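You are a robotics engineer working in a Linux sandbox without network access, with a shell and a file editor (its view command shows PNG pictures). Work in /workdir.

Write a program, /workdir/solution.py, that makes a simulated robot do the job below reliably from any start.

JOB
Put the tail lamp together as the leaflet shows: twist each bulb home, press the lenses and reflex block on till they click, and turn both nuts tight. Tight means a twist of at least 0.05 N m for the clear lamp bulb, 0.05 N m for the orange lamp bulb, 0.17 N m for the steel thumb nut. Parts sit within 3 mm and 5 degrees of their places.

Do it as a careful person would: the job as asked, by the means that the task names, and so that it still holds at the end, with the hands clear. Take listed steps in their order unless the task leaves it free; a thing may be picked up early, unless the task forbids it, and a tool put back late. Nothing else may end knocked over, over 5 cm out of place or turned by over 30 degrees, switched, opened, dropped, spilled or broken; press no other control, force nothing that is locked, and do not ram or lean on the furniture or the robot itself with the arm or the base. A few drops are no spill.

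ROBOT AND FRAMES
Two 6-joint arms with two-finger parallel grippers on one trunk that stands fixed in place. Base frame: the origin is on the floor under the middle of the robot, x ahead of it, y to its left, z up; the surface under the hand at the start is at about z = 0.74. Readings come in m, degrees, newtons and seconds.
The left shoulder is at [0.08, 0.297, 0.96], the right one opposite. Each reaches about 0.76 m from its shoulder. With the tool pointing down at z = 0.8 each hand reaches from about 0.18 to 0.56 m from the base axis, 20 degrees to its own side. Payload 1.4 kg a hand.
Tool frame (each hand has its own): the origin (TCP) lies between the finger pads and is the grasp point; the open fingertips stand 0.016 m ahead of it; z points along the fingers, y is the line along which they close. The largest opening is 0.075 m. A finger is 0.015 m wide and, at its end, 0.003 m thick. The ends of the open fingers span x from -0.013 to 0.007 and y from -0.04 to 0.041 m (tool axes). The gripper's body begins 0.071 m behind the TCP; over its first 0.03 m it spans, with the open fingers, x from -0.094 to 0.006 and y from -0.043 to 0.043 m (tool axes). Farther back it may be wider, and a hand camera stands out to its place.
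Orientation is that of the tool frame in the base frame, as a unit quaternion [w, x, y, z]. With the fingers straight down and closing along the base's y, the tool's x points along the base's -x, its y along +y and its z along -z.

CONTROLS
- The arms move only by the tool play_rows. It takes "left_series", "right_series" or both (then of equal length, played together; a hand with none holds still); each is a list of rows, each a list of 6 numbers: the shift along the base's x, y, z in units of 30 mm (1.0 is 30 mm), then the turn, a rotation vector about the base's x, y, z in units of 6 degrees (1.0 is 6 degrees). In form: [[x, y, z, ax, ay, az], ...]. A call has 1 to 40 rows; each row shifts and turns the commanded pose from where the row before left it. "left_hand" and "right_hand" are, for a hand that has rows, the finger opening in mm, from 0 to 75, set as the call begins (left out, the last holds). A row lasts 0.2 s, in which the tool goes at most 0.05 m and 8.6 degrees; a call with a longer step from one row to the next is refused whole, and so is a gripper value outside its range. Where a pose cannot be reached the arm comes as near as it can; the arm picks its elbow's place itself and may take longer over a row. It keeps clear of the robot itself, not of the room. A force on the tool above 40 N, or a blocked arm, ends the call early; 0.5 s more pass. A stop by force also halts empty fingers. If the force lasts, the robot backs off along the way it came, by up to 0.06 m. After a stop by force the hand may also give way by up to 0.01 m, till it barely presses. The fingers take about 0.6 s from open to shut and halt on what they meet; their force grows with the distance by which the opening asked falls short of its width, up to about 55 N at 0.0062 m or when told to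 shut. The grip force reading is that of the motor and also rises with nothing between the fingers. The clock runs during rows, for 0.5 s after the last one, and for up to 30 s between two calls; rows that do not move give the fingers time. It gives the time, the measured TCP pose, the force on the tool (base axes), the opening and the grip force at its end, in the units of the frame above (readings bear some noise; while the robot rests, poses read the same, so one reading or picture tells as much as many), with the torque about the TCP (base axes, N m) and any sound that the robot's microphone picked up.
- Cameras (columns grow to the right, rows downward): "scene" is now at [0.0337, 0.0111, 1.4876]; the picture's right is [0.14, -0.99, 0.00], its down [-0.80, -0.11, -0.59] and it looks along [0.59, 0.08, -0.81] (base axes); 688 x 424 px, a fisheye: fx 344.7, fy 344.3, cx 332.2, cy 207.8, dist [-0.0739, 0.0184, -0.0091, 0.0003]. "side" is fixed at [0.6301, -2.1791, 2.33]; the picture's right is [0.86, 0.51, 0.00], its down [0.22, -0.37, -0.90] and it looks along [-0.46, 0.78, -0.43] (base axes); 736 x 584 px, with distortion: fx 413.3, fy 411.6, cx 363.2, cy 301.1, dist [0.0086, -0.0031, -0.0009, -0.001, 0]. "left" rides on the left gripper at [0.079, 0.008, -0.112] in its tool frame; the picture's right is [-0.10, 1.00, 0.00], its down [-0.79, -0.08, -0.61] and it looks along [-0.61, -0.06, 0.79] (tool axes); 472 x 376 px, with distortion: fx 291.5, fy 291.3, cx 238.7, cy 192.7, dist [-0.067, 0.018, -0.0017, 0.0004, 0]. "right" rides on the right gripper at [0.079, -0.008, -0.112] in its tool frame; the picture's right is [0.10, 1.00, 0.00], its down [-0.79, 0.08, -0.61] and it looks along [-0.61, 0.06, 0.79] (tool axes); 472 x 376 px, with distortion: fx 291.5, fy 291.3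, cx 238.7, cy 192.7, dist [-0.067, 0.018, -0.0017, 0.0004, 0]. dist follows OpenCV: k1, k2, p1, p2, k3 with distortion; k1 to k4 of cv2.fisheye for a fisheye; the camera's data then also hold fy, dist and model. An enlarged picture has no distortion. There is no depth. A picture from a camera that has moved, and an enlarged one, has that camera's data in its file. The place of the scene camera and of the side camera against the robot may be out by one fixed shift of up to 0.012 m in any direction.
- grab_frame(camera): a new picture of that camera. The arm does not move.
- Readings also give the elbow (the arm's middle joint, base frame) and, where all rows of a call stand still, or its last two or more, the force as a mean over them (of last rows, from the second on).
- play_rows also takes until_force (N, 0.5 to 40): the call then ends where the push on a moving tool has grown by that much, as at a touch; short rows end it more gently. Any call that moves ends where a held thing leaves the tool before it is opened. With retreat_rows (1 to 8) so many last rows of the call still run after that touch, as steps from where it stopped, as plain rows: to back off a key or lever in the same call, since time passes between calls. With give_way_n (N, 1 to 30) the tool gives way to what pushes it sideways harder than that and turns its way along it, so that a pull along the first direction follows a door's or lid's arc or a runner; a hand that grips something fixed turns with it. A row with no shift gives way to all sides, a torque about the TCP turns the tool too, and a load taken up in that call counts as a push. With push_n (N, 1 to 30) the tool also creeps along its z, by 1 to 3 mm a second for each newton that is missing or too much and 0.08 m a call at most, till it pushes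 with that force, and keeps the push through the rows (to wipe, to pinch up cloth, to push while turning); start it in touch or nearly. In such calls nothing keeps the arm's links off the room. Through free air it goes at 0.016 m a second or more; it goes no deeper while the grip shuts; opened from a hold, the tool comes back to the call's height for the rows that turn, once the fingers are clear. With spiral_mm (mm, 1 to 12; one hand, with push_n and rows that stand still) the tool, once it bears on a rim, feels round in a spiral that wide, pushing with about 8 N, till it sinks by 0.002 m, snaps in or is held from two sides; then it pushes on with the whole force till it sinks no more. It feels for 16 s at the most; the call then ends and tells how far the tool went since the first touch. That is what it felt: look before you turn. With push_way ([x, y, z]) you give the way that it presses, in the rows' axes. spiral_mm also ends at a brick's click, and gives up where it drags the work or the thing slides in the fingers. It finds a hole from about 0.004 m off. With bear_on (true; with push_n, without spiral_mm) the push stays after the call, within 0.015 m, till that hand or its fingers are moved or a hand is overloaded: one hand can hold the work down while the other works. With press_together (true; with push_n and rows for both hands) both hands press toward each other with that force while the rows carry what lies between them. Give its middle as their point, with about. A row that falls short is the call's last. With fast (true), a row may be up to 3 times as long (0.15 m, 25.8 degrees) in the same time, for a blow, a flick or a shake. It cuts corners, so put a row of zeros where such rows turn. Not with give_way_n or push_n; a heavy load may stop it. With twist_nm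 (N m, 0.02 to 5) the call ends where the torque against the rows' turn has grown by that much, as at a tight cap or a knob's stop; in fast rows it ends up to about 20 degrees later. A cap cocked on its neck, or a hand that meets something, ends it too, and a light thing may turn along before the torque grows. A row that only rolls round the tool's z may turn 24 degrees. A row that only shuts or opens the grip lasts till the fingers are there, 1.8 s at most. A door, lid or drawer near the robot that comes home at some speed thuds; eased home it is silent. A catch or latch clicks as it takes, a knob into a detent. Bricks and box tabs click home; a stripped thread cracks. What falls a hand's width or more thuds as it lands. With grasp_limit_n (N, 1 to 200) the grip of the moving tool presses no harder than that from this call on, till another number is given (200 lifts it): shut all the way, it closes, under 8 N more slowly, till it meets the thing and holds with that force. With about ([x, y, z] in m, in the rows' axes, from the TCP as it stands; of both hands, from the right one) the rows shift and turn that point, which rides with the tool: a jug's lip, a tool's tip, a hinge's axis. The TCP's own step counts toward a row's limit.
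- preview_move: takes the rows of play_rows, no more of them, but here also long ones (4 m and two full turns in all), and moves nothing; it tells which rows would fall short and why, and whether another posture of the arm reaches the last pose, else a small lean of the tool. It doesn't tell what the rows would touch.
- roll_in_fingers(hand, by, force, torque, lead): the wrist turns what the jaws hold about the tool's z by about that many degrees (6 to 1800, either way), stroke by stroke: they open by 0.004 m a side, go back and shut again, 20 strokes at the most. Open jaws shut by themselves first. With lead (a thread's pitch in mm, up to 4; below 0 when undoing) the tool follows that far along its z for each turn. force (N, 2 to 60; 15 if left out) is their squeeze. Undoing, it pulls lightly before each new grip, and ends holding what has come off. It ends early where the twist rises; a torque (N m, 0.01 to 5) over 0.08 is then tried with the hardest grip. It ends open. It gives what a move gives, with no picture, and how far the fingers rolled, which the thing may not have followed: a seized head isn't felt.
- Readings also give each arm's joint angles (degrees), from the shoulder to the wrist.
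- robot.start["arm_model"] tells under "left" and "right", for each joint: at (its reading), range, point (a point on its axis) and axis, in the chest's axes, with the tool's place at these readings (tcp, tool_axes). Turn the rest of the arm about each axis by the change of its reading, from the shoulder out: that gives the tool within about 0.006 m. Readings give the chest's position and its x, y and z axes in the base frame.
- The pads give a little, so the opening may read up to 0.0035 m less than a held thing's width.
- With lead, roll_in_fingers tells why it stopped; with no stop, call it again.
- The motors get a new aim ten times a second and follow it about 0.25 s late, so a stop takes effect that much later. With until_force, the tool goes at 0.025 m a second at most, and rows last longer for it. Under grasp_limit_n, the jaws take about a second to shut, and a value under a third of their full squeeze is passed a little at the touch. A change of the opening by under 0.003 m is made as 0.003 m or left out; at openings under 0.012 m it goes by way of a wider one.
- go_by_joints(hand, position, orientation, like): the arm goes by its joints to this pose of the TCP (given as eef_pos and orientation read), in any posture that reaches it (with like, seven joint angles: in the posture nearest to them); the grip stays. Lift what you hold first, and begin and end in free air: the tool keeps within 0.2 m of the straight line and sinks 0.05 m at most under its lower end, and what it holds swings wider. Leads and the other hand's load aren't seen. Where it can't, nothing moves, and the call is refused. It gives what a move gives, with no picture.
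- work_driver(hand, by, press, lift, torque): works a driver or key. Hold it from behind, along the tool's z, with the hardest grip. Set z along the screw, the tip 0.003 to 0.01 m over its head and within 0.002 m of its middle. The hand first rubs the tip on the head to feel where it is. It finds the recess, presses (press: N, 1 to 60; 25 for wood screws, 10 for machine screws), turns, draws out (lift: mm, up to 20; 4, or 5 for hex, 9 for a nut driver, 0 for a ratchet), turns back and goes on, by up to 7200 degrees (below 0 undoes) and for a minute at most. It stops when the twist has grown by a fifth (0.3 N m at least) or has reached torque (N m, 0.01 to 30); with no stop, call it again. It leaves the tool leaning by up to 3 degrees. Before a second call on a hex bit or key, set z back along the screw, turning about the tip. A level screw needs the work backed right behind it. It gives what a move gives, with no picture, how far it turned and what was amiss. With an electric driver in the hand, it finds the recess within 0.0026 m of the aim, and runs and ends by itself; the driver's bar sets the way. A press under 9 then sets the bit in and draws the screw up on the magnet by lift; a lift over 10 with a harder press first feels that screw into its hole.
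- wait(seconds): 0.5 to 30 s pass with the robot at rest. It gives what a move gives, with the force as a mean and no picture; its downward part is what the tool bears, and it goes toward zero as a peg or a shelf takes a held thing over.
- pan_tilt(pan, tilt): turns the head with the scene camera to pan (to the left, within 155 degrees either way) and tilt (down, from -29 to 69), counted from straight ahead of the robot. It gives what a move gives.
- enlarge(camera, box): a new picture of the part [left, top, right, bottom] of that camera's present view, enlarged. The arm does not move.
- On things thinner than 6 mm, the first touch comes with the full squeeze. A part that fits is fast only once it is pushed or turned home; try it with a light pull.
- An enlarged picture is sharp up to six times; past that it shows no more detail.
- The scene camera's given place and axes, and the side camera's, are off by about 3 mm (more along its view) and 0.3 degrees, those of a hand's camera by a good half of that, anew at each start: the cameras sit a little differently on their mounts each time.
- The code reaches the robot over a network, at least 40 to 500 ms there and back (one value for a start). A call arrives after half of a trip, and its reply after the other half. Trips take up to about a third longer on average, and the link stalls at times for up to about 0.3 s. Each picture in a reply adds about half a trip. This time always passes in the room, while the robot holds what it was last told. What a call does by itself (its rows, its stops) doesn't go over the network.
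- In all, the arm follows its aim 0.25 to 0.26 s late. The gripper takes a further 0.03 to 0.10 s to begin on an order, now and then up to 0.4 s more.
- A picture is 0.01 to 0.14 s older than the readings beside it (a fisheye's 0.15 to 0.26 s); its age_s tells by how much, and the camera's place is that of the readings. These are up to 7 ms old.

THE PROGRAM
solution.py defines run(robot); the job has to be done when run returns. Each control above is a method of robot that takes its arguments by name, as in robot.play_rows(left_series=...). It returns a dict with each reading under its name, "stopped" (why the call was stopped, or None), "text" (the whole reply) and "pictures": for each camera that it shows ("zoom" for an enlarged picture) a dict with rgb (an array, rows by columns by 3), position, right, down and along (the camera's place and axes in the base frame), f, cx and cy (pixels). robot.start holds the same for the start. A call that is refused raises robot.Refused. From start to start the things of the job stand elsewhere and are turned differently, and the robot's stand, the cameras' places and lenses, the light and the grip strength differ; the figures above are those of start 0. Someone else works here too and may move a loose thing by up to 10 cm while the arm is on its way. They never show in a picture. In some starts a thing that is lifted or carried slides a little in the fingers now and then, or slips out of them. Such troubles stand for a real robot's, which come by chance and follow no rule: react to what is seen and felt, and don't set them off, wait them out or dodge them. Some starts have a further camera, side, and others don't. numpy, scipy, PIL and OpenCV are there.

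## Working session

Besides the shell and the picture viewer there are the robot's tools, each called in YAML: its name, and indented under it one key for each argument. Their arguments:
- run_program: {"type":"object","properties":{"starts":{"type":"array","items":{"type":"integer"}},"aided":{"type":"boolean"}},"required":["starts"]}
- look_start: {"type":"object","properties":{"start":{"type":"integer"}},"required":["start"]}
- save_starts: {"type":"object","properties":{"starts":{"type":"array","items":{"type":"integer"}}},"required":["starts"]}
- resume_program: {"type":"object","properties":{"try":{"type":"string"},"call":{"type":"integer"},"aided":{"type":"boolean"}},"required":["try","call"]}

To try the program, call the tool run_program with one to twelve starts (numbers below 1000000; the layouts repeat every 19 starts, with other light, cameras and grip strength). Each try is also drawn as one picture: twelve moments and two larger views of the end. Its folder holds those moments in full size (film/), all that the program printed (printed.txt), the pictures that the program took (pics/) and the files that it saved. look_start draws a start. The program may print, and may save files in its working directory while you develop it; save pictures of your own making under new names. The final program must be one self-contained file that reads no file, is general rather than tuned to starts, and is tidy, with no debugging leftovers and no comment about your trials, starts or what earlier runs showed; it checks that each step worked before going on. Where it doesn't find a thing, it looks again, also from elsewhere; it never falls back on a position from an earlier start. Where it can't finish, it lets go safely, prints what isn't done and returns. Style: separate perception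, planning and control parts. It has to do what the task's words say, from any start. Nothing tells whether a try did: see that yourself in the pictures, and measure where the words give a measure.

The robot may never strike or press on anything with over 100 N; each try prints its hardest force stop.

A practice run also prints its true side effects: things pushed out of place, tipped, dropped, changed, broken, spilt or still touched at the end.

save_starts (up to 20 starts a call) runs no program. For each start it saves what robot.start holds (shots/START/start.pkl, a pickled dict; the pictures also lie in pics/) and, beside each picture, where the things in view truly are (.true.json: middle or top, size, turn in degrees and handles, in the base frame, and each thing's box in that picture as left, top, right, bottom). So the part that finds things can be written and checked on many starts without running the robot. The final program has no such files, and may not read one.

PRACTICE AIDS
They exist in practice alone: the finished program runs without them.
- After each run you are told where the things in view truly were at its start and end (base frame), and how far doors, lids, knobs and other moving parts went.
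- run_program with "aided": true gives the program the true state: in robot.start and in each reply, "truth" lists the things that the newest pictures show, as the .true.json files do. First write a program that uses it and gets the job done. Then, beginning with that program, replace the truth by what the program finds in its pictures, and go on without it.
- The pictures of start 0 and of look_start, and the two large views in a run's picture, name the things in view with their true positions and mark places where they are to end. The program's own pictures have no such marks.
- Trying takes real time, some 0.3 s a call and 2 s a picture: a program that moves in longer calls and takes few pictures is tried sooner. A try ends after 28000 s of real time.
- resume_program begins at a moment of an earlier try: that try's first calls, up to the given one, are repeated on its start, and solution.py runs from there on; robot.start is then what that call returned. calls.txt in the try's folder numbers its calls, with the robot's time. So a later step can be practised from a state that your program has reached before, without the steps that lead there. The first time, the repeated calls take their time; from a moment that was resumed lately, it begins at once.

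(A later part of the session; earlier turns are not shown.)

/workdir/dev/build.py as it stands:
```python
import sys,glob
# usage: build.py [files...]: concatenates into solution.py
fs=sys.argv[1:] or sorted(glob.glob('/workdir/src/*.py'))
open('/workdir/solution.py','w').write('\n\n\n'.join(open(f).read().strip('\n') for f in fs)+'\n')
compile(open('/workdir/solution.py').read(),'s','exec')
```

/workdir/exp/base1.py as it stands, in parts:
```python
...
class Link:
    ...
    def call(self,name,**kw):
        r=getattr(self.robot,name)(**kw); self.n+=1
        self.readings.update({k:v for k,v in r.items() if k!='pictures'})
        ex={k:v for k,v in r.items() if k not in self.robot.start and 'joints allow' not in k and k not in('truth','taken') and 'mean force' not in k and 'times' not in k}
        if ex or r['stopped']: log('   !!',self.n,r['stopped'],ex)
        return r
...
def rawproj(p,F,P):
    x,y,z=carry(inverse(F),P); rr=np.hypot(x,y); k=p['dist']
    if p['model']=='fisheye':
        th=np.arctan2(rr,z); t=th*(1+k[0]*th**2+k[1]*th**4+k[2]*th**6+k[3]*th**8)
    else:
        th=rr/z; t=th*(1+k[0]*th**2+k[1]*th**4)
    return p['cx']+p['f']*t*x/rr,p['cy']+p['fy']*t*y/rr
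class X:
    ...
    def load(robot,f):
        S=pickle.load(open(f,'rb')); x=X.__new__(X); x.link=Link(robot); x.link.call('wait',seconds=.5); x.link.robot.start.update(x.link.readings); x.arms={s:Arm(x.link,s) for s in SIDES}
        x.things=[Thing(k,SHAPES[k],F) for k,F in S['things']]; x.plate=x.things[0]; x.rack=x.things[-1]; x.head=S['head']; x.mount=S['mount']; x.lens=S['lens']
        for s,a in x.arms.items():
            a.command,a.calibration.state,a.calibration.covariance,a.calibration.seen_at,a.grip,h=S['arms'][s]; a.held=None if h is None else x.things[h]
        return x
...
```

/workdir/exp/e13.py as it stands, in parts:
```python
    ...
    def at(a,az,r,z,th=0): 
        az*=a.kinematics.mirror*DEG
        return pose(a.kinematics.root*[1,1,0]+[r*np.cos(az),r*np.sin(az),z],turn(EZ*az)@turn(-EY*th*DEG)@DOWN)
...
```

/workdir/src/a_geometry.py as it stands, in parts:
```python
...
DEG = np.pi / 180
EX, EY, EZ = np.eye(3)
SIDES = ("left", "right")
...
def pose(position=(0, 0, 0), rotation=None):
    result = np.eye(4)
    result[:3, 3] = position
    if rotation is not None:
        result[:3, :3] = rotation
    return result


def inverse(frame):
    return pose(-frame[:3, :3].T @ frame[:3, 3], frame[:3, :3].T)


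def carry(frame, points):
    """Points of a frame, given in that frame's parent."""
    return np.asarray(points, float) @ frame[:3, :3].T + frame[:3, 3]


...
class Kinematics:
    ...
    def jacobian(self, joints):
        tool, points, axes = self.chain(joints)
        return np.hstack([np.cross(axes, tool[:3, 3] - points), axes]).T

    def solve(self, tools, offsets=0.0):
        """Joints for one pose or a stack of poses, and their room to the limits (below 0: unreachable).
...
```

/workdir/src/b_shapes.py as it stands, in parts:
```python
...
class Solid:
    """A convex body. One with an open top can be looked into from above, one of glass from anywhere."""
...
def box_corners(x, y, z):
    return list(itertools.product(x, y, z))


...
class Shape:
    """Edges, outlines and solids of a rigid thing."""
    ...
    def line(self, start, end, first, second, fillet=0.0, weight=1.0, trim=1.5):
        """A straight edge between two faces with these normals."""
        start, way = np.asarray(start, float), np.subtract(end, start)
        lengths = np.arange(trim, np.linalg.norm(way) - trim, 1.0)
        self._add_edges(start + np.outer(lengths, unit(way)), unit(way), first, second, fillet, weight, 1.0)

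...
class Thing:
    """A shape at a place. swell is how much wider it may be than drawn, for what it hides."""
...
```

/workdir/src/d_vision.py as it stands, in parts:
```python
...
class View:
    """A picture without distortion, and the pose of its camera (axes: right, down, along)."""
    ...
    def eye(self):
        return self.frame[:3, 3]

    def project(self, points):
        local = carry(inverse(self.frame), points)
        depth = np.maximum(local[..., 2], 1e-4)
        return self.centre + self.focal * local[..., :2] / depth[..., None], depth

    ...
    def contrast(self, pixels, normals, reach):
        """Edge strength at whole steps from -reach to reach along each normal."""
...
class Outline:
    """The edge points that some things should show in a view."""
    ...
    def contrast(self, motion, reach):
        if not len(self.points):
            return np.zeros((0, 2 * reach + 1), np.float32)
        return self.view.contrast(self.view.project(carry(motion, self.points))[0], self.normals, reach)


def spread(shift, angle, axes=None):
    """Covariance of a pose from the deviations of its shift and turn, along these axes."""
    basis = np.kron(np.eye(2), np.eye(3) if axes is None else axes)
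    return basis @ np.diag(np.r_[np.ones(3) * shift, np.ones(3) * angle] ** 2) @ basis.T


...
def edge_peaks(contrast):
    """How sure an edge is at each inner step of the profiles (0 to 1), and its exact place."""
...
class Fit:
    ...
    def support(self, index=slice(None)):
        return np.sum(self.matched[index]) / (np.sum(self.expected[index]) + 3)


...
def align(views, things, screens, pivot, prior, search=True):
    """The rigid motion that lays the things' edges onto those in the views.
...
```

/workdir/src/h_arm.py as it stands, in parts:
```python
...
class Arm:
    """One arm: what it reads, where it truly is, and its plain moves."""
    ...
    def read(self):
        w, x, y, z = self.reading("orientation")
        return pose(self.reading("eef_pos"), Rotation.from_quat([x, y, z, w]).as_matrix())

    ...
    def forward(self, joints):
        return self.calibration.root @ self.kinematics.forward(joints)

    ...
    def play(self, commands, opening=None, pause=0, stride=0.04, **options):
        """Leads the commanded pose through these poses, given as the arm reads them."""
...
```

run_program:
  starts: [29,30,31,32,33,34,35,36,56]
  aided: true

```text
start 29: the program ran to its end; ended at 42 s after 23 calls; force stops 0; side effects: none; picture: runs/022_start29/film.png
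truly, at the start (base frame, m): lamp back plate middle [0.58, -0.018, 0.758], turned -46.0 degrees; lamp reflector middle [0.351, 0.162, 0.751], turned 50.0 degrees; lamp reflector middle [0.186, 0.153, 0.751], turned 133.0 degrees; lamp reflector middle [0.295, 0.253, 0.751], turned -20.0 degrees; lamp reflector middle [0.351, -0.04, 0.751], turned 31.0 degrees; lamp rim middle [0.618, 0.085, 0.746], turned -46.0 degrees; clear lamp bulb middle [0.561, -0.29, 0.75], turned -75.0 degrees; orange lamp bulb middle [0.291, 0.086, 0.751], turned -146.0 degrees; clear lamp bulb middle [0.413, -0.074, 0.751], turned 127.0 degrees; clear lamp bulb middle [0.305, 0.018, 0.751], turned 163.0 degrees; red lens middle [0.791, -0.149, 0.769], turned 13.0 degrees; orange lens middle [0.63, -0.239, 0.769], turned 152.0 degrees; clear lens middle [0.538, -0.185, 0.769], turned 152.0 degrees; red lens middle [0.743, -0.278, 0.769], turned -120.0 degrees; red reflex block middle [0.72, -0.383, 0.753], turned 46.0 degrees; steel thumb nut middle [0.434, 0.263, 0.748], turned -34.0 degrees
truly, at the end (base frame, m): lamp back plate middle [0.58, -0.018, 0.758], turned -46.0 degrees; lamp reflector middle [0.351, 0.162, 0.751], turned 50.0 degrees; lamp reflector middle [0.186, 0.153, 0.751], turned 133.0 degrees; lamp reflector middle [0.295, 0.253, 0.751], turned -20.0 degrees; lamp reflector middle [0.351, -0.04, 0.751], turned 31.0 degrees; lamp rim middle [0.618, 0.085, 0.746], turned -46.0 degrees; clear lamp bulb middle [0.561, -0.29, 0.75], turned -75.0 degrees; orange lamp bulb middle [0.291, 0.086, 0.751], turned -146.0 degrees; clear lamp bulb middle [0.413, -0.074, 0.751], turned 127.0 degrees; clear lamp bulb middle [0.305, 0.018, 0.751], turned 163.0 degrees; red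 lens middle [0.791, -0.149, 0.769], turned 13.0 degrees; orange lens middle [0.63, -0.239, 0.769], turned 152.0 degrees; clear lens middle [0.538, -0.185, 0.769], turned 152.0 degrees; red lens middle [0.743, -0.278, 0.769], turned -120.0 degrees; red reflex block middle [0.72, -0.383, 0.753], turned 46.0 degrees; steel thumb nut middle [0.434, 0.263, 0.748], turned -34.0 degrees

start 30: the program ran to its end; ended at 42 s after 23 calls; force stops 0; side effects: none; picture: runs/022_start30/film.png
truly, at the start (base frame, m): lamp back plate middle [0.445, -0.255, 0.758], turned -89.0 degrees; lamp reflector middle [0.456, 0.119, 0.751], turned -81.0 degrees; lamp reflector middle [0.272, 0.04, 0.751], turned 76.0 degrees; lamp reflector middle [0.475, 0.013, 0.751], turned 90.0 degrees; lamp reflector middle [0.562, 0.049, 0.751], turned 171.0 degrees; lamp rim middle [0.558, -0.281, 0.746], turned -86.0 degrees; clear lamp bulb middle [0.383, -0.023, 0.751], turned -99.0 degrees; orange lamp bulb middle [0.342, -0.393, 0.751], turned -170.0 degrees; clear lamp bulb middle [0.544, -0.056, 0.751], turned -14.0 degrees; clear lamp bulb middle [0.291, -0.142, 0.751], turned -161.0 degrees; red lens middle [0.346, -0.465, 0.769], turned 5.0 degrees; orange lens middle [0.677, -0.422, 0.769], turned 105.0 degrees; clear lens middle [0.366, -0.613, 0.769], turned 38.0 degrees; red lens middle [0.266, -0.359, 0.769], turned 6.0 degrees; red reflex block middle [0.526, -0.579, 0.753], turned -31.0 degrees; steel thumb nut middle [0.353, 0.169, 0.748], turned -12.0 degrees
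truly, at the end (base frame, m): lamp back plate middle [0.445, -0.255, 0.758], turned -89.0 degrees; lamp reflector middle [0.456, 0.119, 0.751], turned -81.0 degrees; lamp reflector middle [0.272, 0.04, 0.751], turned 76.0 degrees; lamp reflector middle [0.475, 0.013, 0.751], turned 90.0 degrees; lamp reflector middle [0.562, 0.049, 0.751], turned 171.0 degrees; lamp rim middle [0.558, -0.281, 0.746], turned -86.0 degrees; clear lamp bulb middle [0.383, -0.023, 0.751], turned -99.0 degrees; orange lamp bulb middle [0.342, -0.393, 0.751], turned -170.0 degrees; clear lamp bulb middle [0.544, -0.056, 0.751], turned -14.0 degrees; clear lamp bulb middle [0.291, -0.142, 0.751], turned -161.0 degrees; red lens middle [0.346, -0.465, 0.769], turned 5.0 degrees; orange lens middle [0.677, -0.422, 0.769], turned 105.0 degrees; clear lens middle [0.366, -0.613, 0.769], turned 38.0 degrees; red lens middle [0.266, -0.359, 0.769], turned 6.0 degrees; red reflex block middle [0.526, -0.579, 0.753], turned -31.0 degrees; steel thumb nut middle [0.353, 0.169, 0.748], turned -12.0 degrees

start 31: the program ran to its end; ended at 48 s after 23 calls; force stops 0; side effects: none; picture: runs/022_start31/film.png
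truly, at the start (base frame, m): lamp back plate middle [0.55, -0.005, 0.758], turned -91.0 degrees; lamp reflector middle [0.381, 0.228, 0.751], turned 30.0 degrees; lamp reflector middle [0.371, 0.139, 0.751], turned 147.0 degrees; lamp reflector middle [0.474, 0.335, 0.751], turned -138.0 degrees; lamp reflector middle [0.7, 0.269, 0.751], turned 46.0 degrees; lamp rim middle [0.659, -0.01, 0.746], turned -88.0 degrees; clear lamp bulb middle [0.389, -0.179, 0.751], turned -168.0 degrees; orange lamp bulb middle [0.441, -0.068, 0.751], turned -67.0 degrees; clear lamp bulb middle [0.395, 0.309, 0.751], turned 127.0 degrees; clear lamp bulb middle [0.361, 0.398, 0.751], turned -163.0 degrees; red lens middle [0.573, -0.432, 0.769], turned -85.0 degrees; orange lens middle [0.418, -0.365, 0.769], turned -120.0 degrees; clear lens middle [0.623, -0.336, 0.769], turned -139.0 degrees; red lens middle [0.515, -0.279, 0.769], turned -93.0 degrees; red reflex block middle [0.528, -0.349, 0.753], turned -83.0 degrees; steel thumb nut middle [0.517, 0.222, 0.748], turned -53.0 degrees
truly, at the end (base frame, m): lamp back plate middle [0.55, -0.005, 0.758], turned -91.0 degrees; lamp reflector middle [0.381, 0.228, 0.751], turned 30.0 degrees; lamp reflector middle [0.371, 0.139, 0.751], turned 147.0 degrees; lamp reflector middle [0.474, 0.335, 0.751], turned -138.0 degrees; lamp reflector middle [0.7, 0.269, 0.751], turned 46.0 degrees; lamp rim middle [0.659, -0.01, 0.746], turned -88.0 degrees; clear lamp bulb middle [0.389, -0.179, 0.751], turned -168.0 degrees; orange lamp bulb middle [0.441, -0.068, 0.751], turned -67.0 degrees; clear lamp bulb middle [0.395, 0.309, 0.751], turned 127.0 degrees; clear lamp bulb middle [0.361, 0.398, 0.751], turned -163.0 degrees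; red lens middle [0.573, -0.432, 0.769], turned -85.0 degrees; orange lens middle [0.418, -0.365, 0.769], turned -120.0 degrees; clear lens middle [0.623, -0.336, 0.769], turned -139.0 degrees; red lens middle [0.515, -0.279, 0.769], turned -93.0 degrees; red reflex block middle [0.528, -0.349, 0.753], turned -83.0 degrees; steel thumb nut middle [0.517, 0.222, 0.748], turned -53.0 degrees

start 32: the program ran to its end; ended at 45 s after 23 calls; force stops 0; side effects: none; picture: runs/022_start32/film.png
truly, at the start (base frame, m): lamp back plate middle [0.475, -0.249, 0.758], turned -95.0 degrees; lamp reflector middle [0.332, -0.087, 0.751], turned 95.0 degrees; lamp reflector middle [0.502, 0.115, 0.751], turned 164.0 degrees; lamp reflector middle [0.657, 0.173, 0.751], turned 51.0 degrees; lamp reflector middle [0.545, 0.221, 0.751], turned -128.0 degrees; lamp rim middle [0.602, -0.264, 0.746], turned -86.0 degrees; clear lamp bulb middle [0.328, 0.051, 0.751], turned -164.0 degrees; orange lamp bulb middle [0.325, -0.247, 0.751], turned 114.0 degrees; clear lamp bulb middle [0.691, 0.058, 0.751], turned 117.0 degrees; clear lamp bulb middle [0.435, 0.01, 0.751], turned 119.0 degrees; red lens middle [0.565, -0.545, 0.769], turned 139.0 degrees; orange lens middle [0.342, -0.344, 0.769], turned 177.0 degrees; clear lens middle [0.379, -0.635, 0.769], turned -170.0 degrees; red lens middle [0.352, -0.506, 0.769], turned 40.0 degrees; red reflex block middle [0.456, -0.556, 0.753], turned -123.0 degrees; steel thumb nut middle [0.378, 0.117, 0.748], turned -75.0 degrees
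truly, at the end (base frame, m): lamp back plate middle [0.475, -0.249, 0.758], turned -95.0 degrees; lamp reflector middle [0.332, -0.087, 0.751], turned 95.0 degrees; lamp reflector middle [0.502, 0.115, 0.751], turned 164.0 degrees; lamp reflector middle [0.657, 0.173, 0.751], turned 51.0 degrees; lamp reflector middle [0.545, 0.221, 0.751], turned -128.0 degrees; lamp rim middle [0.602, -0.264, 0.746], turned -86.0 degrees; clear lamp bulb middle [0.328, 0.051, 0.751], turned -164.0 degrees; orange lamp bulb middle [0.325, -0.247, 0.751], turned 114.0 degrees; clear lamp bulb middle [0.691, 0.058, 0.751], turned 117.0 degrees; clear lamp bulb middle [0.435, 0.01, 0.751], turned 119.0 degrees; red lens middle [0.565, -0.545, 0.769], turned 139.0 degrees; orange lens middle [0.342, -0.344, 0.769], turned 177.0 degrees; clear lens middle [0.379, -0.635, 0.769], turned -170.0 degrees; red lens middle [0.352, -0.506, 0.769], turned 40.0 degrees; red reflex block middle [0.456, -0.556, 0.753], turned -123.0 degrees; steel thumb nut middle [0.378, 0.117, 0.748], turned -75.0 degrees

start 33: the program ran to its end; ended at 42 s after 23 calls; force stops 0; side effects: none; picture: runs/022_start33/film.png
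truly, at the start (base frame, m): lamp back plate middle [0.535, -0.1, 0.758], turned -90.0 degrees; lamp reflector middle [0.572, 0.282, 0.751], turned -117.0 degrees; lamp reflector middle [0.653, 0.154, 0.751], turned -167.0 degrees; lamp reflector middle [0.48, 0.165, 0.751], turned 12.0 degrees; lamp reflector middle [0.41, 0.326, 0.751], turned -94.0 degrees; lamp rim middle [0.646, -0.106, 0.746], turned -88.0 degrees; clear lamp bulb middle [0.472, 0.253, 0.751], turned 122.0 degrees; orange lamp bulb middle [0.58, -0.375, 0.751], turned -91.0 degrees; clear lamp bulb middle [0.407, -0.182, 0.751], turned -97.0 degrees; clear lamp bulb middle [0.472, -0.037, 0.751], turned -42.0 degrees; red lens middle [0.489, -0.433, 0.769], turned -174.0 degrees; orange lens middle [0.434, -0.314, 0.769], turned 52.0 degrees; clear lens middle [0.388, -0.412, 0.769], turned -140.0 degrees; red lens middle [0.458, -0.582, 0.769], turned -4.0 degrees; red reflex block middle [0.685, -0.375, 0.753], turned 146.0 degrees; steel thumb nut middle [0.411, 0.087, 0.748], turned 172.0 degrees
truly, at the end (base frame, m): lamp back plate middle [0.535, -0.1, 0.758], turned -90.0 degrees; lamp reflector middle [0.572, 0.282, 0.751], turned -117.0 degrees; lamp reflector middle [0.653, 0.154, 0.751], turned -167.0 degrees; lamp reflector middle [0.48, 0.165, 0.751], turned 12.0 degrees; lamp reflector middle [0.41, 0.326, 0.751], turned -94.0 degrees; lamp rim middle [0.646, -0.106, 0.746], turned -88.0 degrees; clear lamp bulb middle [0.472, 0.253, 0.751], turned 122.0 degrees; orange lamp bulb middle [0.58, -0.375, 0.751], turned -91.0 degrees; clear lamp bulb middle [0.407, -0.182, 0.751], turned -97.0 degrees; clear lamp bulb middle [0.472, -0.037, 0.751], turned -42.0 degrees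; red lens middle [0.489, -0.433, 0.769], turned -174.0 degrees; orange lens middle [0.434, -0.314, 0.769], turned 52.0 degrees; clear lens middle [0.388, -0.412, 0.769], turned -140.0 degrees; red lens middle [0.458, -0.582, 0.769], turned -4.0 degrees; red reflex block middle [0.685, -0.375, 0.753], turned 146.0 degrees; steel thumb nut middle [0.411, 0.087, 0.748], turned 172.0 degrees

start 34: the program ran to its end; ended at 43 s after 23 calls; force stops 0; side effects: none; picture: runs/022_start34/film.png
truly, at the start (base frame, m): lamp back plate middle [0.448, -0.239, 0.758], turned -94.0 degrees; lamp reflector middle [0.365, 0.068, 0.751], turned -1.0 degrees; lamp reflector middle [0.294, 0.182, 0.751], turned -74.0 degrees; lamp reflector middle [0.492, 0.146, 0.751], turned 9.0 degrees; lamp reflector middle [0.49, 0.05, 0.751], turned 146.0 degrees; lamp rim middle [0.561, -0.312, 0.746], turned -88.0 degrees; clear lamp bulb middle [0.361, -0.328, 0.751], turned 47.0 degrees; orange lamp bulb middle [0.302, -0.075, 0.751], turned 139.0 degrees; clear lamp bulb middle [0.272, -0.149, 0.751], turned 79.0 degrees; clear lamp bulb middle [0.363, 0.134, 0.751], turned 173.0 degrees; red lens middle [0.35, -0.65, 0.769], turned -91.0 degrees; orange lens middle [0.273, -0.354, 0.769], turned 125.0 degrees; clear lens middle [0.436, -0.532, 0.769], turned -63.0 degrees; red lens middle [0.574, -0.56, 0.769], turned -165.0 degrees; red reflex block middle [0.289, -0.246, 0.753], turned -32.0 degrees; steel thumb nut middle [0.579, -0.046, 0.748], turned 34.0 degrees
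truly, at the end (base frame, m): lamp back plate middle [0.448, -0.239, 0.758], turned -94.0 degrees; lamp reflector middle [0.365, 0.068, 0.751], turned -1.0 degrees; lamp reflector middle [0.294, 0.182, 0.751], turned -74.0 degrees; lamp reflector middle [0.492, 0.146, 0.751], turned 9.0 degrees; lamp reflector middle [0.49, 0.05, 0.751], turned 146.0 degrees; lamp rim middle [0.561, -0.312, 0.746], turned -88.0 degrees; clear lamp bulb middle [0.361, -0.328, 0.751], turned 47.0 degrees; orange lamp bulb middle [0.302, -0.075, 0.751], turned 139.0 degrees; clear lamp bulb middle [0.272, -0.149, 0.751], turned 79.0 degrees; clear lamp bulb middle [0.363, 0.134, 0.751], turned 173.0 degrees; red lens middle [0.35, -0.65, 0.769], turned -91.0 degrees; orange lens middle [0.273, -0.354, 0.769], turned 125.0 degrees; clear lens middle [0.436, -0.532, 0.769], turned -63.0 degrees; red lens middle [0.574, -0.56, 0.769], turned -165.0 degrees; red reflex block middle [0.289, -0.246, 0.753], turned -32.0 degrees; steel thumb nut middle [0.579, -0.046, 0.748], turned 34.0 degrees

start 35: the program ran to its end; ended at 44 s after 23 calls; force stops 0; side effects: none; picture: runs/022_start35/film.png
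truly, at the start (base frame, m): lamp back plate middle [0.591, -0.016, 0.758], turned -93.0 degrees; lamp reflector middle [0.478, 0.126, 0.751], turned 71.0 degrees; lamp reflector middle [0.42, 0.264, 0.751], turned -104.0 degrees; lamp reflector middle [0.504, 0.382, 0.751], turned -44.0 degrees; lamp reflector middle [0.541, 0.229, 0.751], turned 17.0 degrees; lamp rim middle [0.729, -0.002, 0.746], turned -80.0 degrees; clear lamp bulb middle [0.451, 0.039, 0.751], turned 133.0 degrees; orange lamp bulb middle [0.399, 0.143, 0.751], turned 155.0 degrees; clear lamp bulb middle [0.48, -0.056, 0.768], turned -80.0 degrees; clear lamp bulb middle [0.413, -0.232, 0.751], turned 172.0 degrees; red lens middle [0.563, -0.44, 0.769], turned 148.0 degrees; orange lens middle [0.49, -0.129, 0.769], turned -104.0 degrees; clear lens middle [0.743, -0.308, 0.769], turned 95.0 degrees; red lens middle [0.511, -0.254, 0.769], turned -8.0 degrees; red reflex block middle [0.457, -0.422, 0.753], turned -39.0 degrees; steel thumb nut middle [0.628, 0.283, 0.748], turned -149.0 degrees
truly, at the end (base frame, m): lamp back plate middle [0.591, -0.016, 0.758], turned -93.0 degrees; lamp reflector middle [0.478, 0.126, 0.751], turned 71.0 degrees; lamp reflector middle [0.42, 0.264, 0.751], turned -104.0 degrees; lamp reflector middle [0.504, 0.382, 0.751], turned -44.0 degrees; lamp reflector middle [0.541, 0.229, 0.751], turned 17.0 degrees; lamp rim middle [0.729, -0.002, 0.746], turned -80.0 degrees; clear lamp bulb middle [0.451, 0.039, 0.751], turned 133.0 degrees; orange lamp bulb middle [0.399, 0.143, 0.751], turned 155.0 degrees; clear lamp bulb middle [0.48, -0.056, 0.768], turned -80.0 degrees; clear lamp bulb middle [0.413, -0.232, 0.751], turned 172.0 degrees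; red lens middle [0.563, -0.44, 0.769], turned 148.0 degrees; orange lens middle [0.49, -0.129, 0.769], turned -104.0 degrees; clear lens middle [0.743, -0.308, 0.769], turned 95.0 degrees; red lens middle [0.511, -0.254, 0.769], turned -8.0 degrees; red reflex block middle [0.457, -0.422, 0.753], turned -39.0 degrees; steel thumb nut middle [0.628, 0.283, 0.748], turned -149.0 degrees

start 36: the program ran to its end; ended at 44 s after 23 calls; force stops 0; side effects: none; picture: runs/022_start36/film.png
truly, at the start (base frame, m): lamp back plate middle [0.538, -0.031, 0.758], turned -92.0 degrees; lamp reflector middle [0.421, 0.346, 0.751], turned -172.0 degrees; lamp reflector middle [0.447, 0.233, 0.751], turned 65.0 degrees; lamp reflector middle [0.581, 0.364, 0.751], turned 15.0 degrees; lamp reflector middle [0.604, 0.213, 0.751], turned -96.0 degrees; lamp rim middle [0.656, -0.049, 0.746], turned -88.0 degrees; clear lamp bulb middle [0.427, -0.207, 0.751], turned -164.0 degrees; orange lamp bulb middle [0.498, -0.296, 0.751], turned -100.0 degrees; clear lamp bulb middle [0.366, 0.053, 0.751], turned 8.0 degrees; clear lamp bulb middle [0.437, 0.165, 0.751], turned 134.0 degrees; red lens middle [0.687, -0.4, 0.769], turned -60.0 degrees; orange lens middle [0.402, -0.313, 0.769], turned 131.0 degrees; clear lens middle [0.467, -0.458, 0.769], turned -83.0 degrees; red lens middle [0.59, -0.28, 0.769], turned -2.0 degrees; red reflex block middle [0.381, -0.119, 0.753], turned -166.0 degrees; steel thumb nut middle [0.378, 0.184, 0.748], turned 159.0 degrees
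truly, at the end (base frame, m): lamp back plate middle [0.538, -0.031, 0.758], turned -92.0 degrees; lamp reflector middle [0.421, 0.346, 0.751], turned -172.0 degrees; lamp reflector middle [0.447, 0.233, 0.751], turned 65.0 degrees; lamp reflector middle [0.581, 0.364, 0.751], turned 15.0 degrees; lamp reflector middle [0.604, 0.213, 0.751], turned -96.0 degrees; lamp rim middle [0.656, -0.049, 0.746], turned -88.0 degrees; clear lamp bulb middle [0.427, -0.207, 0.751], turned -164.0 degrees; orange lamp bulb middle [0.498, -0.296, 0.751], turned -100.0 degrees; clear lamp bulb middle [0.366, 0.053, 0.751], turned 8.0 degrees; clear lamp bulb middle [0.437, 0.165, 0.751], turned 134.0 degrees; red lens middle [0.687, -0.4, 0.769], turned -60.0 degrees; orange lens middle [0.402, -0.313, 0.769], turned 131.0 degrees; clear lens middle [0.467, -0.458, 0.769], turned -83.0 degrees; red lens middle [0.59, -0.28, 0.769], turned -2.0 degrees; red reflex block middle [0.381, -0.119, 0.753], turned -166.0 degrees; steel thumb nut middle [0.378, 0.184, 0.748], turned 159.0 degrees

start 56: the program ran to its end; ended at 40 s after 23 calls; force stops 0; side effects: none; picture: runs/022_start56/film.png
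truly, at the start (base frame, m): lamp back plate middle [0.464, -0.063, 0.758], turned -87.0 degrees; lamp reflector middle [0.33, 0.133, 0.751], turned -11.0 degrees; lamp reflector middle [0.334, 0.271, 0.751], turned 128.0 degrees; lamp reflector middle [0.486, 0.407, 0.751], turned 43.0 degrees; lamp reflector middle [0.684, 0.329, 0.751], turned 26.0 degrees; lamp rim middle [0.578, -0.037, 0.746], turned -93.0 degrees; clear lamp bulb middle [0.379, 0.184, 0.751], turned -123.0 degrees; orange lamp bulb middle [0.316, 0.064, 0.751], turned -175.0 degrees; clear lamp bulb middle [0.485, 0.216, 0.751], turned -106.0 degrees; clear lamp bulb middle [0.617, 0.262, 0.751], turned 50.0 degrees; red lens middle [0.582, -0.301, 0.769], turned -17.0 degrees; orange lens middle [0.402, -0.338, 0.769], turned 26.0 degrees; red lens middle [0.579, -0.407, 0.769], turned -64.0 degrees; red reflex block middle [0.358, -0.192, 0.753], turned 65.0 degrees; steel thumb nut middle [0.628, 0.191, 0.748], turned 153.0 degrees; steel thumb nut middle [0.539, 0.277, 0.748], turned -69.0 degrees
truly, at the end (base frame, m): lamp back plate middle [0.464, -0.063, 0.758], turned -87.0 degrees; lamp reflector middle [0.33, 0.133, 0.751], turned -11.0 degrees; lamp reflector middle [0.334, 0.271, 0.751], turned 128.0 degrees; lamp reflector middle [0.486, 0.407, 0.751], turned 43.0 degrees; lamp reflector middle [0.684, 0.329, 0.751], turned 26.0 degrees; lamp rim middle [0.578, -0.037, 0.746], turned -93.0 degrees; clear lamp bulb middle [0.379, 0.184, 0.751], turned -123.0 degrees; orange lamp bulb middle [0.316, 0.064, 0.751], turned -175.0 degrees; clear lamp bulb middle [0.485, 0.216, 0.751], turned -106.0 degrees; clear lamp bulb middle [0.617, 0.262, 0.751], turned 50.0 degrees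; red lens middle [0.582, -0.301, 0.769], turned -17.0 degrees; orange lens middle [0.402, -0.338, 0.769], turned 26.0 degrees; clear lens middle [0.513, -0.505, 0.769], turned -179.0 degrees; red lens middle [0.579, -0.407, 0.769], turned -64.0 degrees; red reflex block middle [0.358, -0.192, 0.753], turned 65.0 degrees; steel thumb nut middle [0.628, 0.191, 0.748], turned 153.0 degrees
```

```bash
cd /workdir && mkdir -p data && for d in runs/02[12]_start*; do s=${d##*start}; mv $d/rec.pkl data/s$s.pkl; done; python3 - <<'E'
import pickle,numpy as np,cv2
ims=[]
for s in (19,29,32,35):
    D=pickle.load(open(f'/workdir/data/s{s}.pkl','rb'))
    T=[r for r in D['R'] if r['tag']=='tile']
    if s==19:
        for r in T: print(r['kw'],r['pic']['rgb'].shape,{k:np.round(v,3) for k,v in r['pic'].items() if k in('f','cx','cy','along')})
    M=np.zeros((620,1100,3),np.uint8); f=480
    for r in T:
        p=r['pic']; k=f/p['f']; A=np.array([[k,0,550-k*p['cx']],[0,k,240-k*p['cy']]])
        w=cv2.warpAffine(cv2.GaussianBlur(p['rgb'],(0,0),.7),A,(1100,620)); m=cv2.warpAffine(np.ones(p['rgb'].shape[:2],np.float32),A,(1100,620))>.99; M[m]=w[m]
    ims.append(M[:480,50:1050,::-1])
cv2.imwrite('/workdir/view/a.png',np.vstack([np.hstack(ims[:2]),np.hstack(ims[2:])]))
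E
```

```text
{'camera': 'scene', 'box': [70, 80, 260, 270]} (688, 688, 3) {'along': array([ 0.5  ,  0.   , -0.866]), 'f': np.float64(763.5), 'cx': np.float64(851.3), 'cy': np.float64(457.4)}
{'camera': 'scene', 'box': [180, 80, 370, 270]} (688, 688, 3) {'along': array([ 0.5  ,  0.   , -0.866]), 'f': np.float64(1089.8), 'cx': np.float64(559.8), 'cy': np.float64(470.2)}
{'camera': 'scene', 'box': [290, 80, 480, 270]} (688, 688, 3) {'along': array([ 0.5  ,  0.   , -0.866]), 'f': np.float64(1096.1), 'cx': np.float64(143.6), 'cy': np.float64(470.4)}
{'camera': 'scene', 'box': [400, 80, 590, 270]} (688, 688, 3) {'along': array([ 0.5  ,  0.   , -0.866]), 'f': np.float64(781.3), 'cx': np.float64(-156.9), 'cy': np.float64(458.4)}
{'camera': 'scene', 'box': [70, 190, 260, 380]} (688, 688, 3) {'along': array([ 0.5  ,  0.   , -0.866]), 'f': np.float64(686.3), 'cx': np.float64(834.4), 'cy': np.float64(93.2)}
{'camera': 'scene', 'box': [180, 190, 370, 380]} (688, 688, 3) {'along': array([ 0.5  ,  0.   , -0.866]), 'f': np.float64(1021.2), 'cx': np.float64(559.2), 'cy': np.float64(57.3)}
{'camera': 'scene', 'box': [290, 190, 480, 380]} (688, 688, 3) {'along': array([ 0.5  ,  0.   , -0.866]), 'f': np.float64(1027.3), 'cx': np.float64(144.2), 'cy': np.float64(57.3)}
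{'camera': 'scene', 'box': [400, 190, 590, 380]} (688, 688, 3) {'along': array([ 0.5  ,  0.   , -0.866]), 'f': np.float64(704.1), 'cx': np.float64(-141.1), 'cy': np.float64(90.8)}
```

View /workdir/view/a.png

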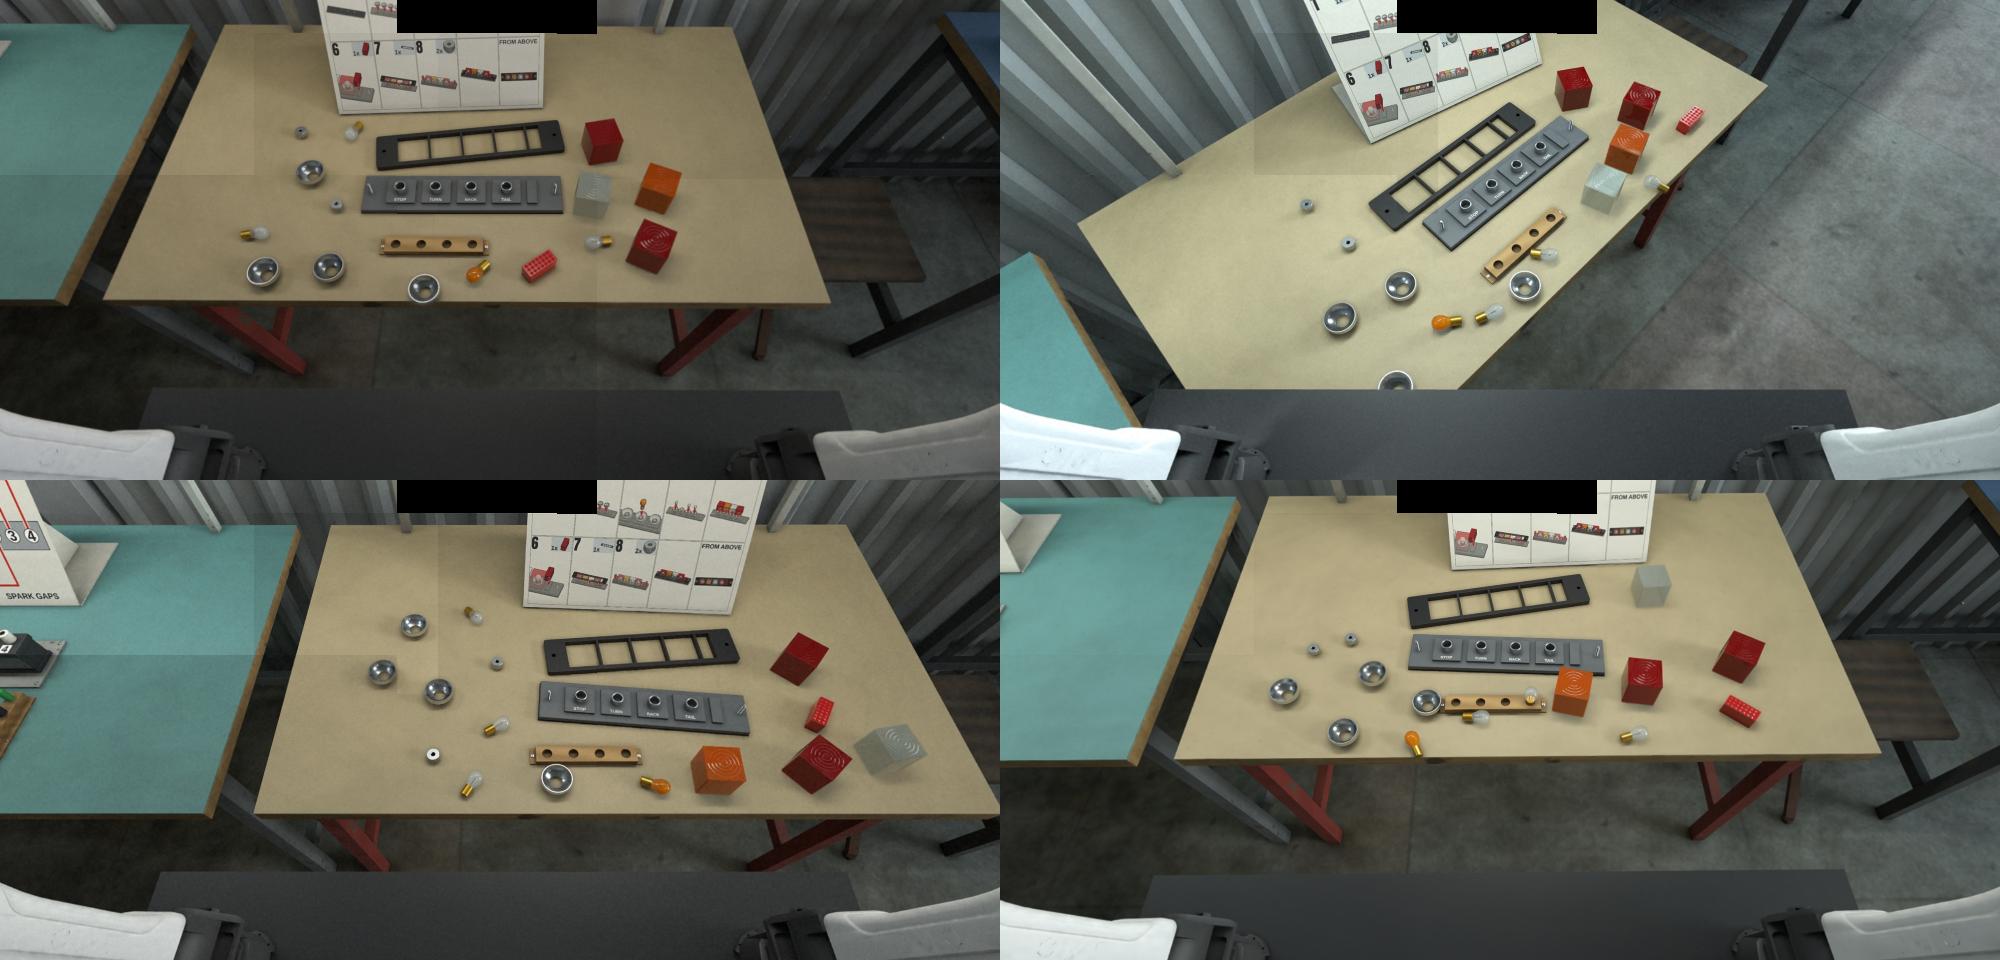

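```bash
cd /workdir && python3 - <<'E'
import pickle,numpy as np,cv2
ims=[]
for s,k in ((19,0),(19,1),(32,2),(35,3)):
    D=pickle.load(open(f'/workdir/data/s{s}.pkl','rb'))
    r=[r for r in D['R'] if r['tag'] in('left','right')][k]; p=r['pic']; print(p['rgb'].shape,p['f'],p['cx'],p['cy'],r['read'][r['tag']+'_opening'])
    ims.append(cv2.resize((255*(p['rgb'][...,::-1]/255.)**.7).astype(np.uint8),None,fx=1.6,fy=1.6,interpolation=cv2.INTER_CUBIC))
cv2.imwrite('/workdir/view/a.png',np.vstack([np.hstack(ims[:2]),np.hstack(ims[2:])]))
E
```

```text
(376, 472, 3) 275.1 239.0 191.8 0.0749
(376, 472, 3) 275.1 239.0 191.8 0.0304
(376, 472, 3) 275.1 239.0 191.8 0.075
(376, 472, 3) 275.1 239.0 191.8 0.0303
```

View /workdir/view/a.png

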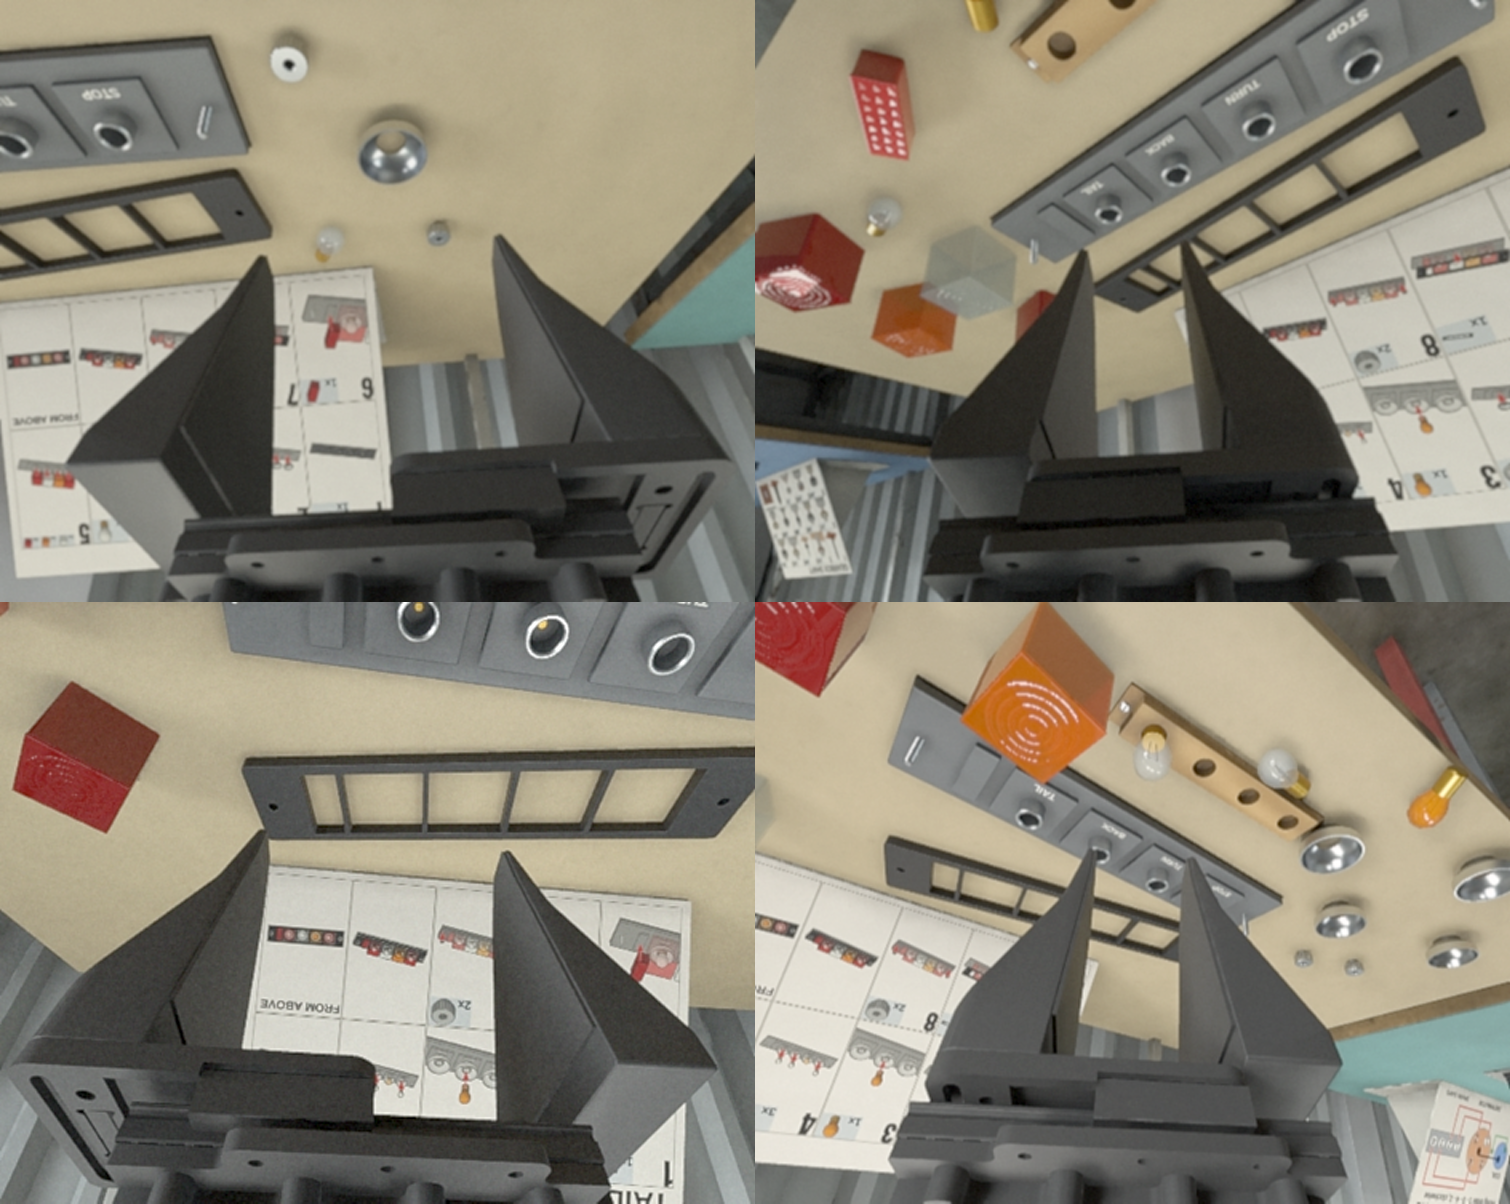

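```bash
cd /workdir && cat > dev/lib.py <<'E'
import os; os.environ['OMP_NUM_THREADS']='1'; os.environ['OPENBLAS_NUM_THREADS']='1'
import glob,pickle,time,sys,json
for f in sorted(glob.glob('/workdir/src/*.py')): exec(compile(open(f).read(),f,'exec'))
np.set_printoptions(precision=1,suppress=True,linewidth=200)
cv2.setNumThreads(1)
def cam_frame(p):
    U,_,V=np.linalg.svd(np.stack([p['right'],p['down'],p['along']],1)); return pose(p['position'],U@V)
def read_pose(r,s):
    w,x,y,z=r[s+'_orientation']; return pose(r[s+'_eef_pos'],Rotation.from_quat([x,y,z,w]).as_matrix())
SETS=[*range(19,37),56]
def load(s): return pickle.load(open(f'/workdir/data/s{s}.pkl','rb'))
def overlay(view,things,screens=(),k=1,colour=(0,255,0),im=None):
    if im is None: im=cv2.resize(np.ascontiguousarray(view.rgb[...,::-1]).astype(np.uint8),None,fx=k,fy=k,interpolation=cv2.INTER_CUBIC if k>1 else cv2.INTER_AREA)
    o=Outline(view,things,screens)
    for p in (view.project(o.points)[0]+.5)*k-.5: cv2.circle(im,(int(round(p[0])),int(round(p[1]))),0 if k<2 else 1,colour,-1)
    return im
def grid(ims,cols):
    H=max(i.shape[0] for i in ims); W=max(i.shape[1] for i in ims); M=np.zeros((-(-len(ims)//cols)*H,cols*W,3),np.uint8)
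    for k,i in enumerate(ims): M[k//cols*H:k//cols*H+i.shape[0],k%cols*W:k%cols*W+i.shape[1]]=i
    return M
E
cat > dev/fingerfit.py <<'E'
exec(open('/workdir/dev/lib.py').read())
Z=np.array([14,8,0,-10,-22,-37.]); X=np.array([-6,-12,-20.5,-31,-44,-60.]); Y=np.array([2.6,3.4,5,7.3,12,18.])
def shape(op,X,Y):
    s=Shape()
    for side in(-1,1):
        for i in range(len(Z)-1):
            s.line((X[i],side*op/2,Z[i]),(X[i+1],side*op/2,Z[i+1]),-side*EY,EZ,trim=.5)
            s.line((6.5,side*(op/2+Y[i]),Z[i]),(6.5,side*(op/2+Y[i+1]),Z[i+1]),EX,EZ,trim=.5)
    s.solids.append(Solid(box_corners((-300,-299),(0,1),(0,1)))); return s
C=[]
for s in SETS:
    D=load(s)
    for side in SIDES:
        rs=[r for r in D['R'] if r['tag']==side]
        C.append([[(r['pic'],r['read'][side+'_opening']*1e3) for r in rs],inverse(read_pose(D['start'],side))@cam_frame(D['start']['pictures'][side]),side])
for side in SIDES: print(side,np.mean([c[1][:3,3] for c in C if c[2]==side],0)*1e3,np.std([c[1][:3,3] for c in C if c[2]==side],0)*1e3)
for it in range(7):
    A=[];B=[];st=[];sup=[]
    for pics,M,side in C:
        for k,(p,op) in enumerate(pics):
            v=View(p,M); t=Thing('f',shape(op,X,Y),np.eye(4))
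            f=align([v],[t],[],M[:3,3],spread(.002,.2*DEG))
            if k==0: st.append(f.motion[:3,3]*1e3); mo=f.motion; sup.append(f.support())
            else: st[-1]=np.r_[st[-1],f.motion[:3,3]*1e3-st[-1]]
            o=Outline(v,[t.at(mo)]); c=o.contrast(np.eye(4),6); sure,pl=edge_peaks(c); j=(sure*c[:,1:-1]).argmax(1); off=pl[np.arange(len(j)),j]
            P=carry(inverse(mo),o.points)*1e3; W=np.stack([np.interp(-P[:,2],-Z,e) for e in np.eye(len(Z))],1); J=o.jacobian(np.zeros(3))*1e-3
            inner=(P[:,0]<3)[:,None]
            A.append(np.hstack([W*inner*J[:,:1],W*~inner*J[:,1:2]*np.sign(P[:,1:2])])); B.append(off)
    A=np.vstack(A);B=np.concatenate(B); d=np.zeros(12)
    for _ in range(6):
        w=1/(1+((B-A@d)/.7)**2); d=np.linalg.solve(A.T@(A*w[:,None])+np.eye(12)*.1,A.T@(w*B))
    st=np.array(st); m=st.mean(0); X=X+d[:6]*1.5; Y=Y+d[6:]*1.5
    dz=m[2]-m[0]*(-128/72); Y=Y-np.gradient(Y,Z)*dz*.7; X=X+(m[0]-np.gradient(X,Z)*m[2])*.7
    print(it,X,Y,'mean',m,'sd',st.std(0),'res %.2f'%np.median(np.abs(B)),'sup %.2f %.2f'%(min(sup),np.mean(sup)))
E
python3 dev/fingerfit.py
```

```text
left [  79.7    9.6 -111.3] [0.2 0.2 0.2]
right [  79.4   -7.9 -112. ] [0.2 0.2 0.2]
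0 [ -7.6 -13.5 -17.9 -20.6 -21.1 -61.9] [ 2.9  4.1  5.4  6.9 11.9 18.3] mean [ 0.9  0.8 -1.8  0.9  0.  -1.3] sd [2.  1.6 1.6 0.4 0.1 0.8] res 0.75 sup 0.64 0.71
1 [ -5.2 -11.1 -18.2 -24.3 -30.1 -46.4] [ 3.   4.   5.5  7.2 12.  18.4] mean [ 0.3  0.8 -0.1  0.6 -0.  -1.3] sd [2.  1.6 1.7 0.3 0.2 0.7] res 0.46 sup 0.63 0.69
2 [ -5.9 -11.4 -17.7 -23.7 -32.3 -40. ] [ 3.1  4.1  5.6  7.2 12.1 18.4] mean [ 0.1  0.8  0.1  1.1  0.  -2.5] sd [2.  1.7 1.7 0.3 0.1 0.7] res 0.22 sup 0.88 0.92
3 [ -5.5 -11.1 -17.7 -23.8 -31.2 -42.8] [ 3.1  4.1  5.6  7.3 12.1 18.4] mean [-0.   0.8  0.3  1.   0.  -2.5] sd [2.  1.6 1.7 0.3 0.1 0.7] res 0.22 sup 0.90 0.95
4 [ -5.6 -11.1 -17.7 -23.7 -31.6 -41.9] [ 3.1  4.2  5.6  7.3 12.1 18.5] mean [-0.1  0.8  0.4  1.   0.  -2.6] sd [2.  1.7 1.7 0.3 0.1 0.7] res 0.22 sup 0.91 0.95
5 [ -5.6 -11.1 -17.7 -23.7 -31.4 -42.3] [ 3.1  4.2  5.6  7.3 12.1 18.5] mean [-0.1  0.8  0.4  1.   0.  -2.5] sd [2.  1.7 1.7 0.4 0.1 0.8] res 0.22 sup 0.91 0.95
6 [ -5.6 -11.1 -17.7 -23.7 -31.5 -42.1] [ 3.1  4.2  5.6  7.3 12.1 18.5] mean [-0.1  0.8  0.4  1.   0.  -2.5] sd [2.  1.7 1.7 0.3 0.1 0.7] res 0.22 sup 0.90 0.95
```

```bash
cd /workdir && sed -i 's/side\*op\/2/side*(op\/2+.45)/g; s/(6.5,/(5.5,/g; s/P\[:,0\]<3/P[:,0]<2/; s/^Z=.*/Z=np.array([15,9,1,-9,-21,-36.]); X=np.array([-6.6,-12.2,-18.8,-24.9,-32.7,-43.5]); Y=np.array([3.6,4.7,6.1,7.8,12.7,19.1])/; s/range(7)/range(4)/' dev/fingerfit.py && python3 dev/fingerfit.py | tail -1
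cat > exp/e14.py <<'E'
def run(robot):
    link=Link(robot); arms={s:Arm(link,s) for s in SIDES}; R=[]
    def rec(tag,name,**kw):
        g=link.call(name,**kw); R.append(dict(tag=tag,kw=kw,pic=list(g['pictures'].values())[0],read={k:v for k,v in link.readings.items() if k not in('pictures','truth','text','arm_model')}))
    def jm(a,q1,**kw):
        q0=a.kinematics.solve(a.command)[0]; q1=np.array(q1)*DEG
        n=int(np.abs(q1-q0).max()/DEG/7)+1
        a.play([a.kinematics.forward(q0+(q1-q0)*t) for t in np.linspace(0,1,n+1)[1:]],**kw)
    L,Rr=arms['left'],arms['right']; jm(Rr,[-88,5,100,70,0,0])
    link.call('pan_tilt',pan=10,tilt=50)
    for roll,op in ((0,.075),(90,.075),(90,0.),(0,0.)):
        jm(L,[-30,0,90,25,-50,roll],opening=op,pause=5); rec('raw','grab_frame',camera='scene'); p=R[-1]['pic']
        u,v=rawproj(p,cam_frame(p),carry(L.read,[-.01,0,-.07])); rec('z','enlarge',camera='scene',box=[int(u-100),int(v-100),int(u+100),int(v+100)])
    pickle.dump(dict(start=robot.start,R=R),open('rec.pkl','wb'))
E
python3 dev/build.py src/[abcd]_*.py src/h_arm.py exp/base1.py exp/e14.py
```

```text
3 [ -7.5 -13.1 -19.5 -25.4 -32.9 -43.4] [ 3.5  4.5  6.   7.7 12.5 18.9] mean [ 0.2  0.8  0.4  0.1  0.  -1.1] sd [2.1 1.6 1.8 0.3 0.1 0.7] res 0.26 sup 0.90 0.95
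```

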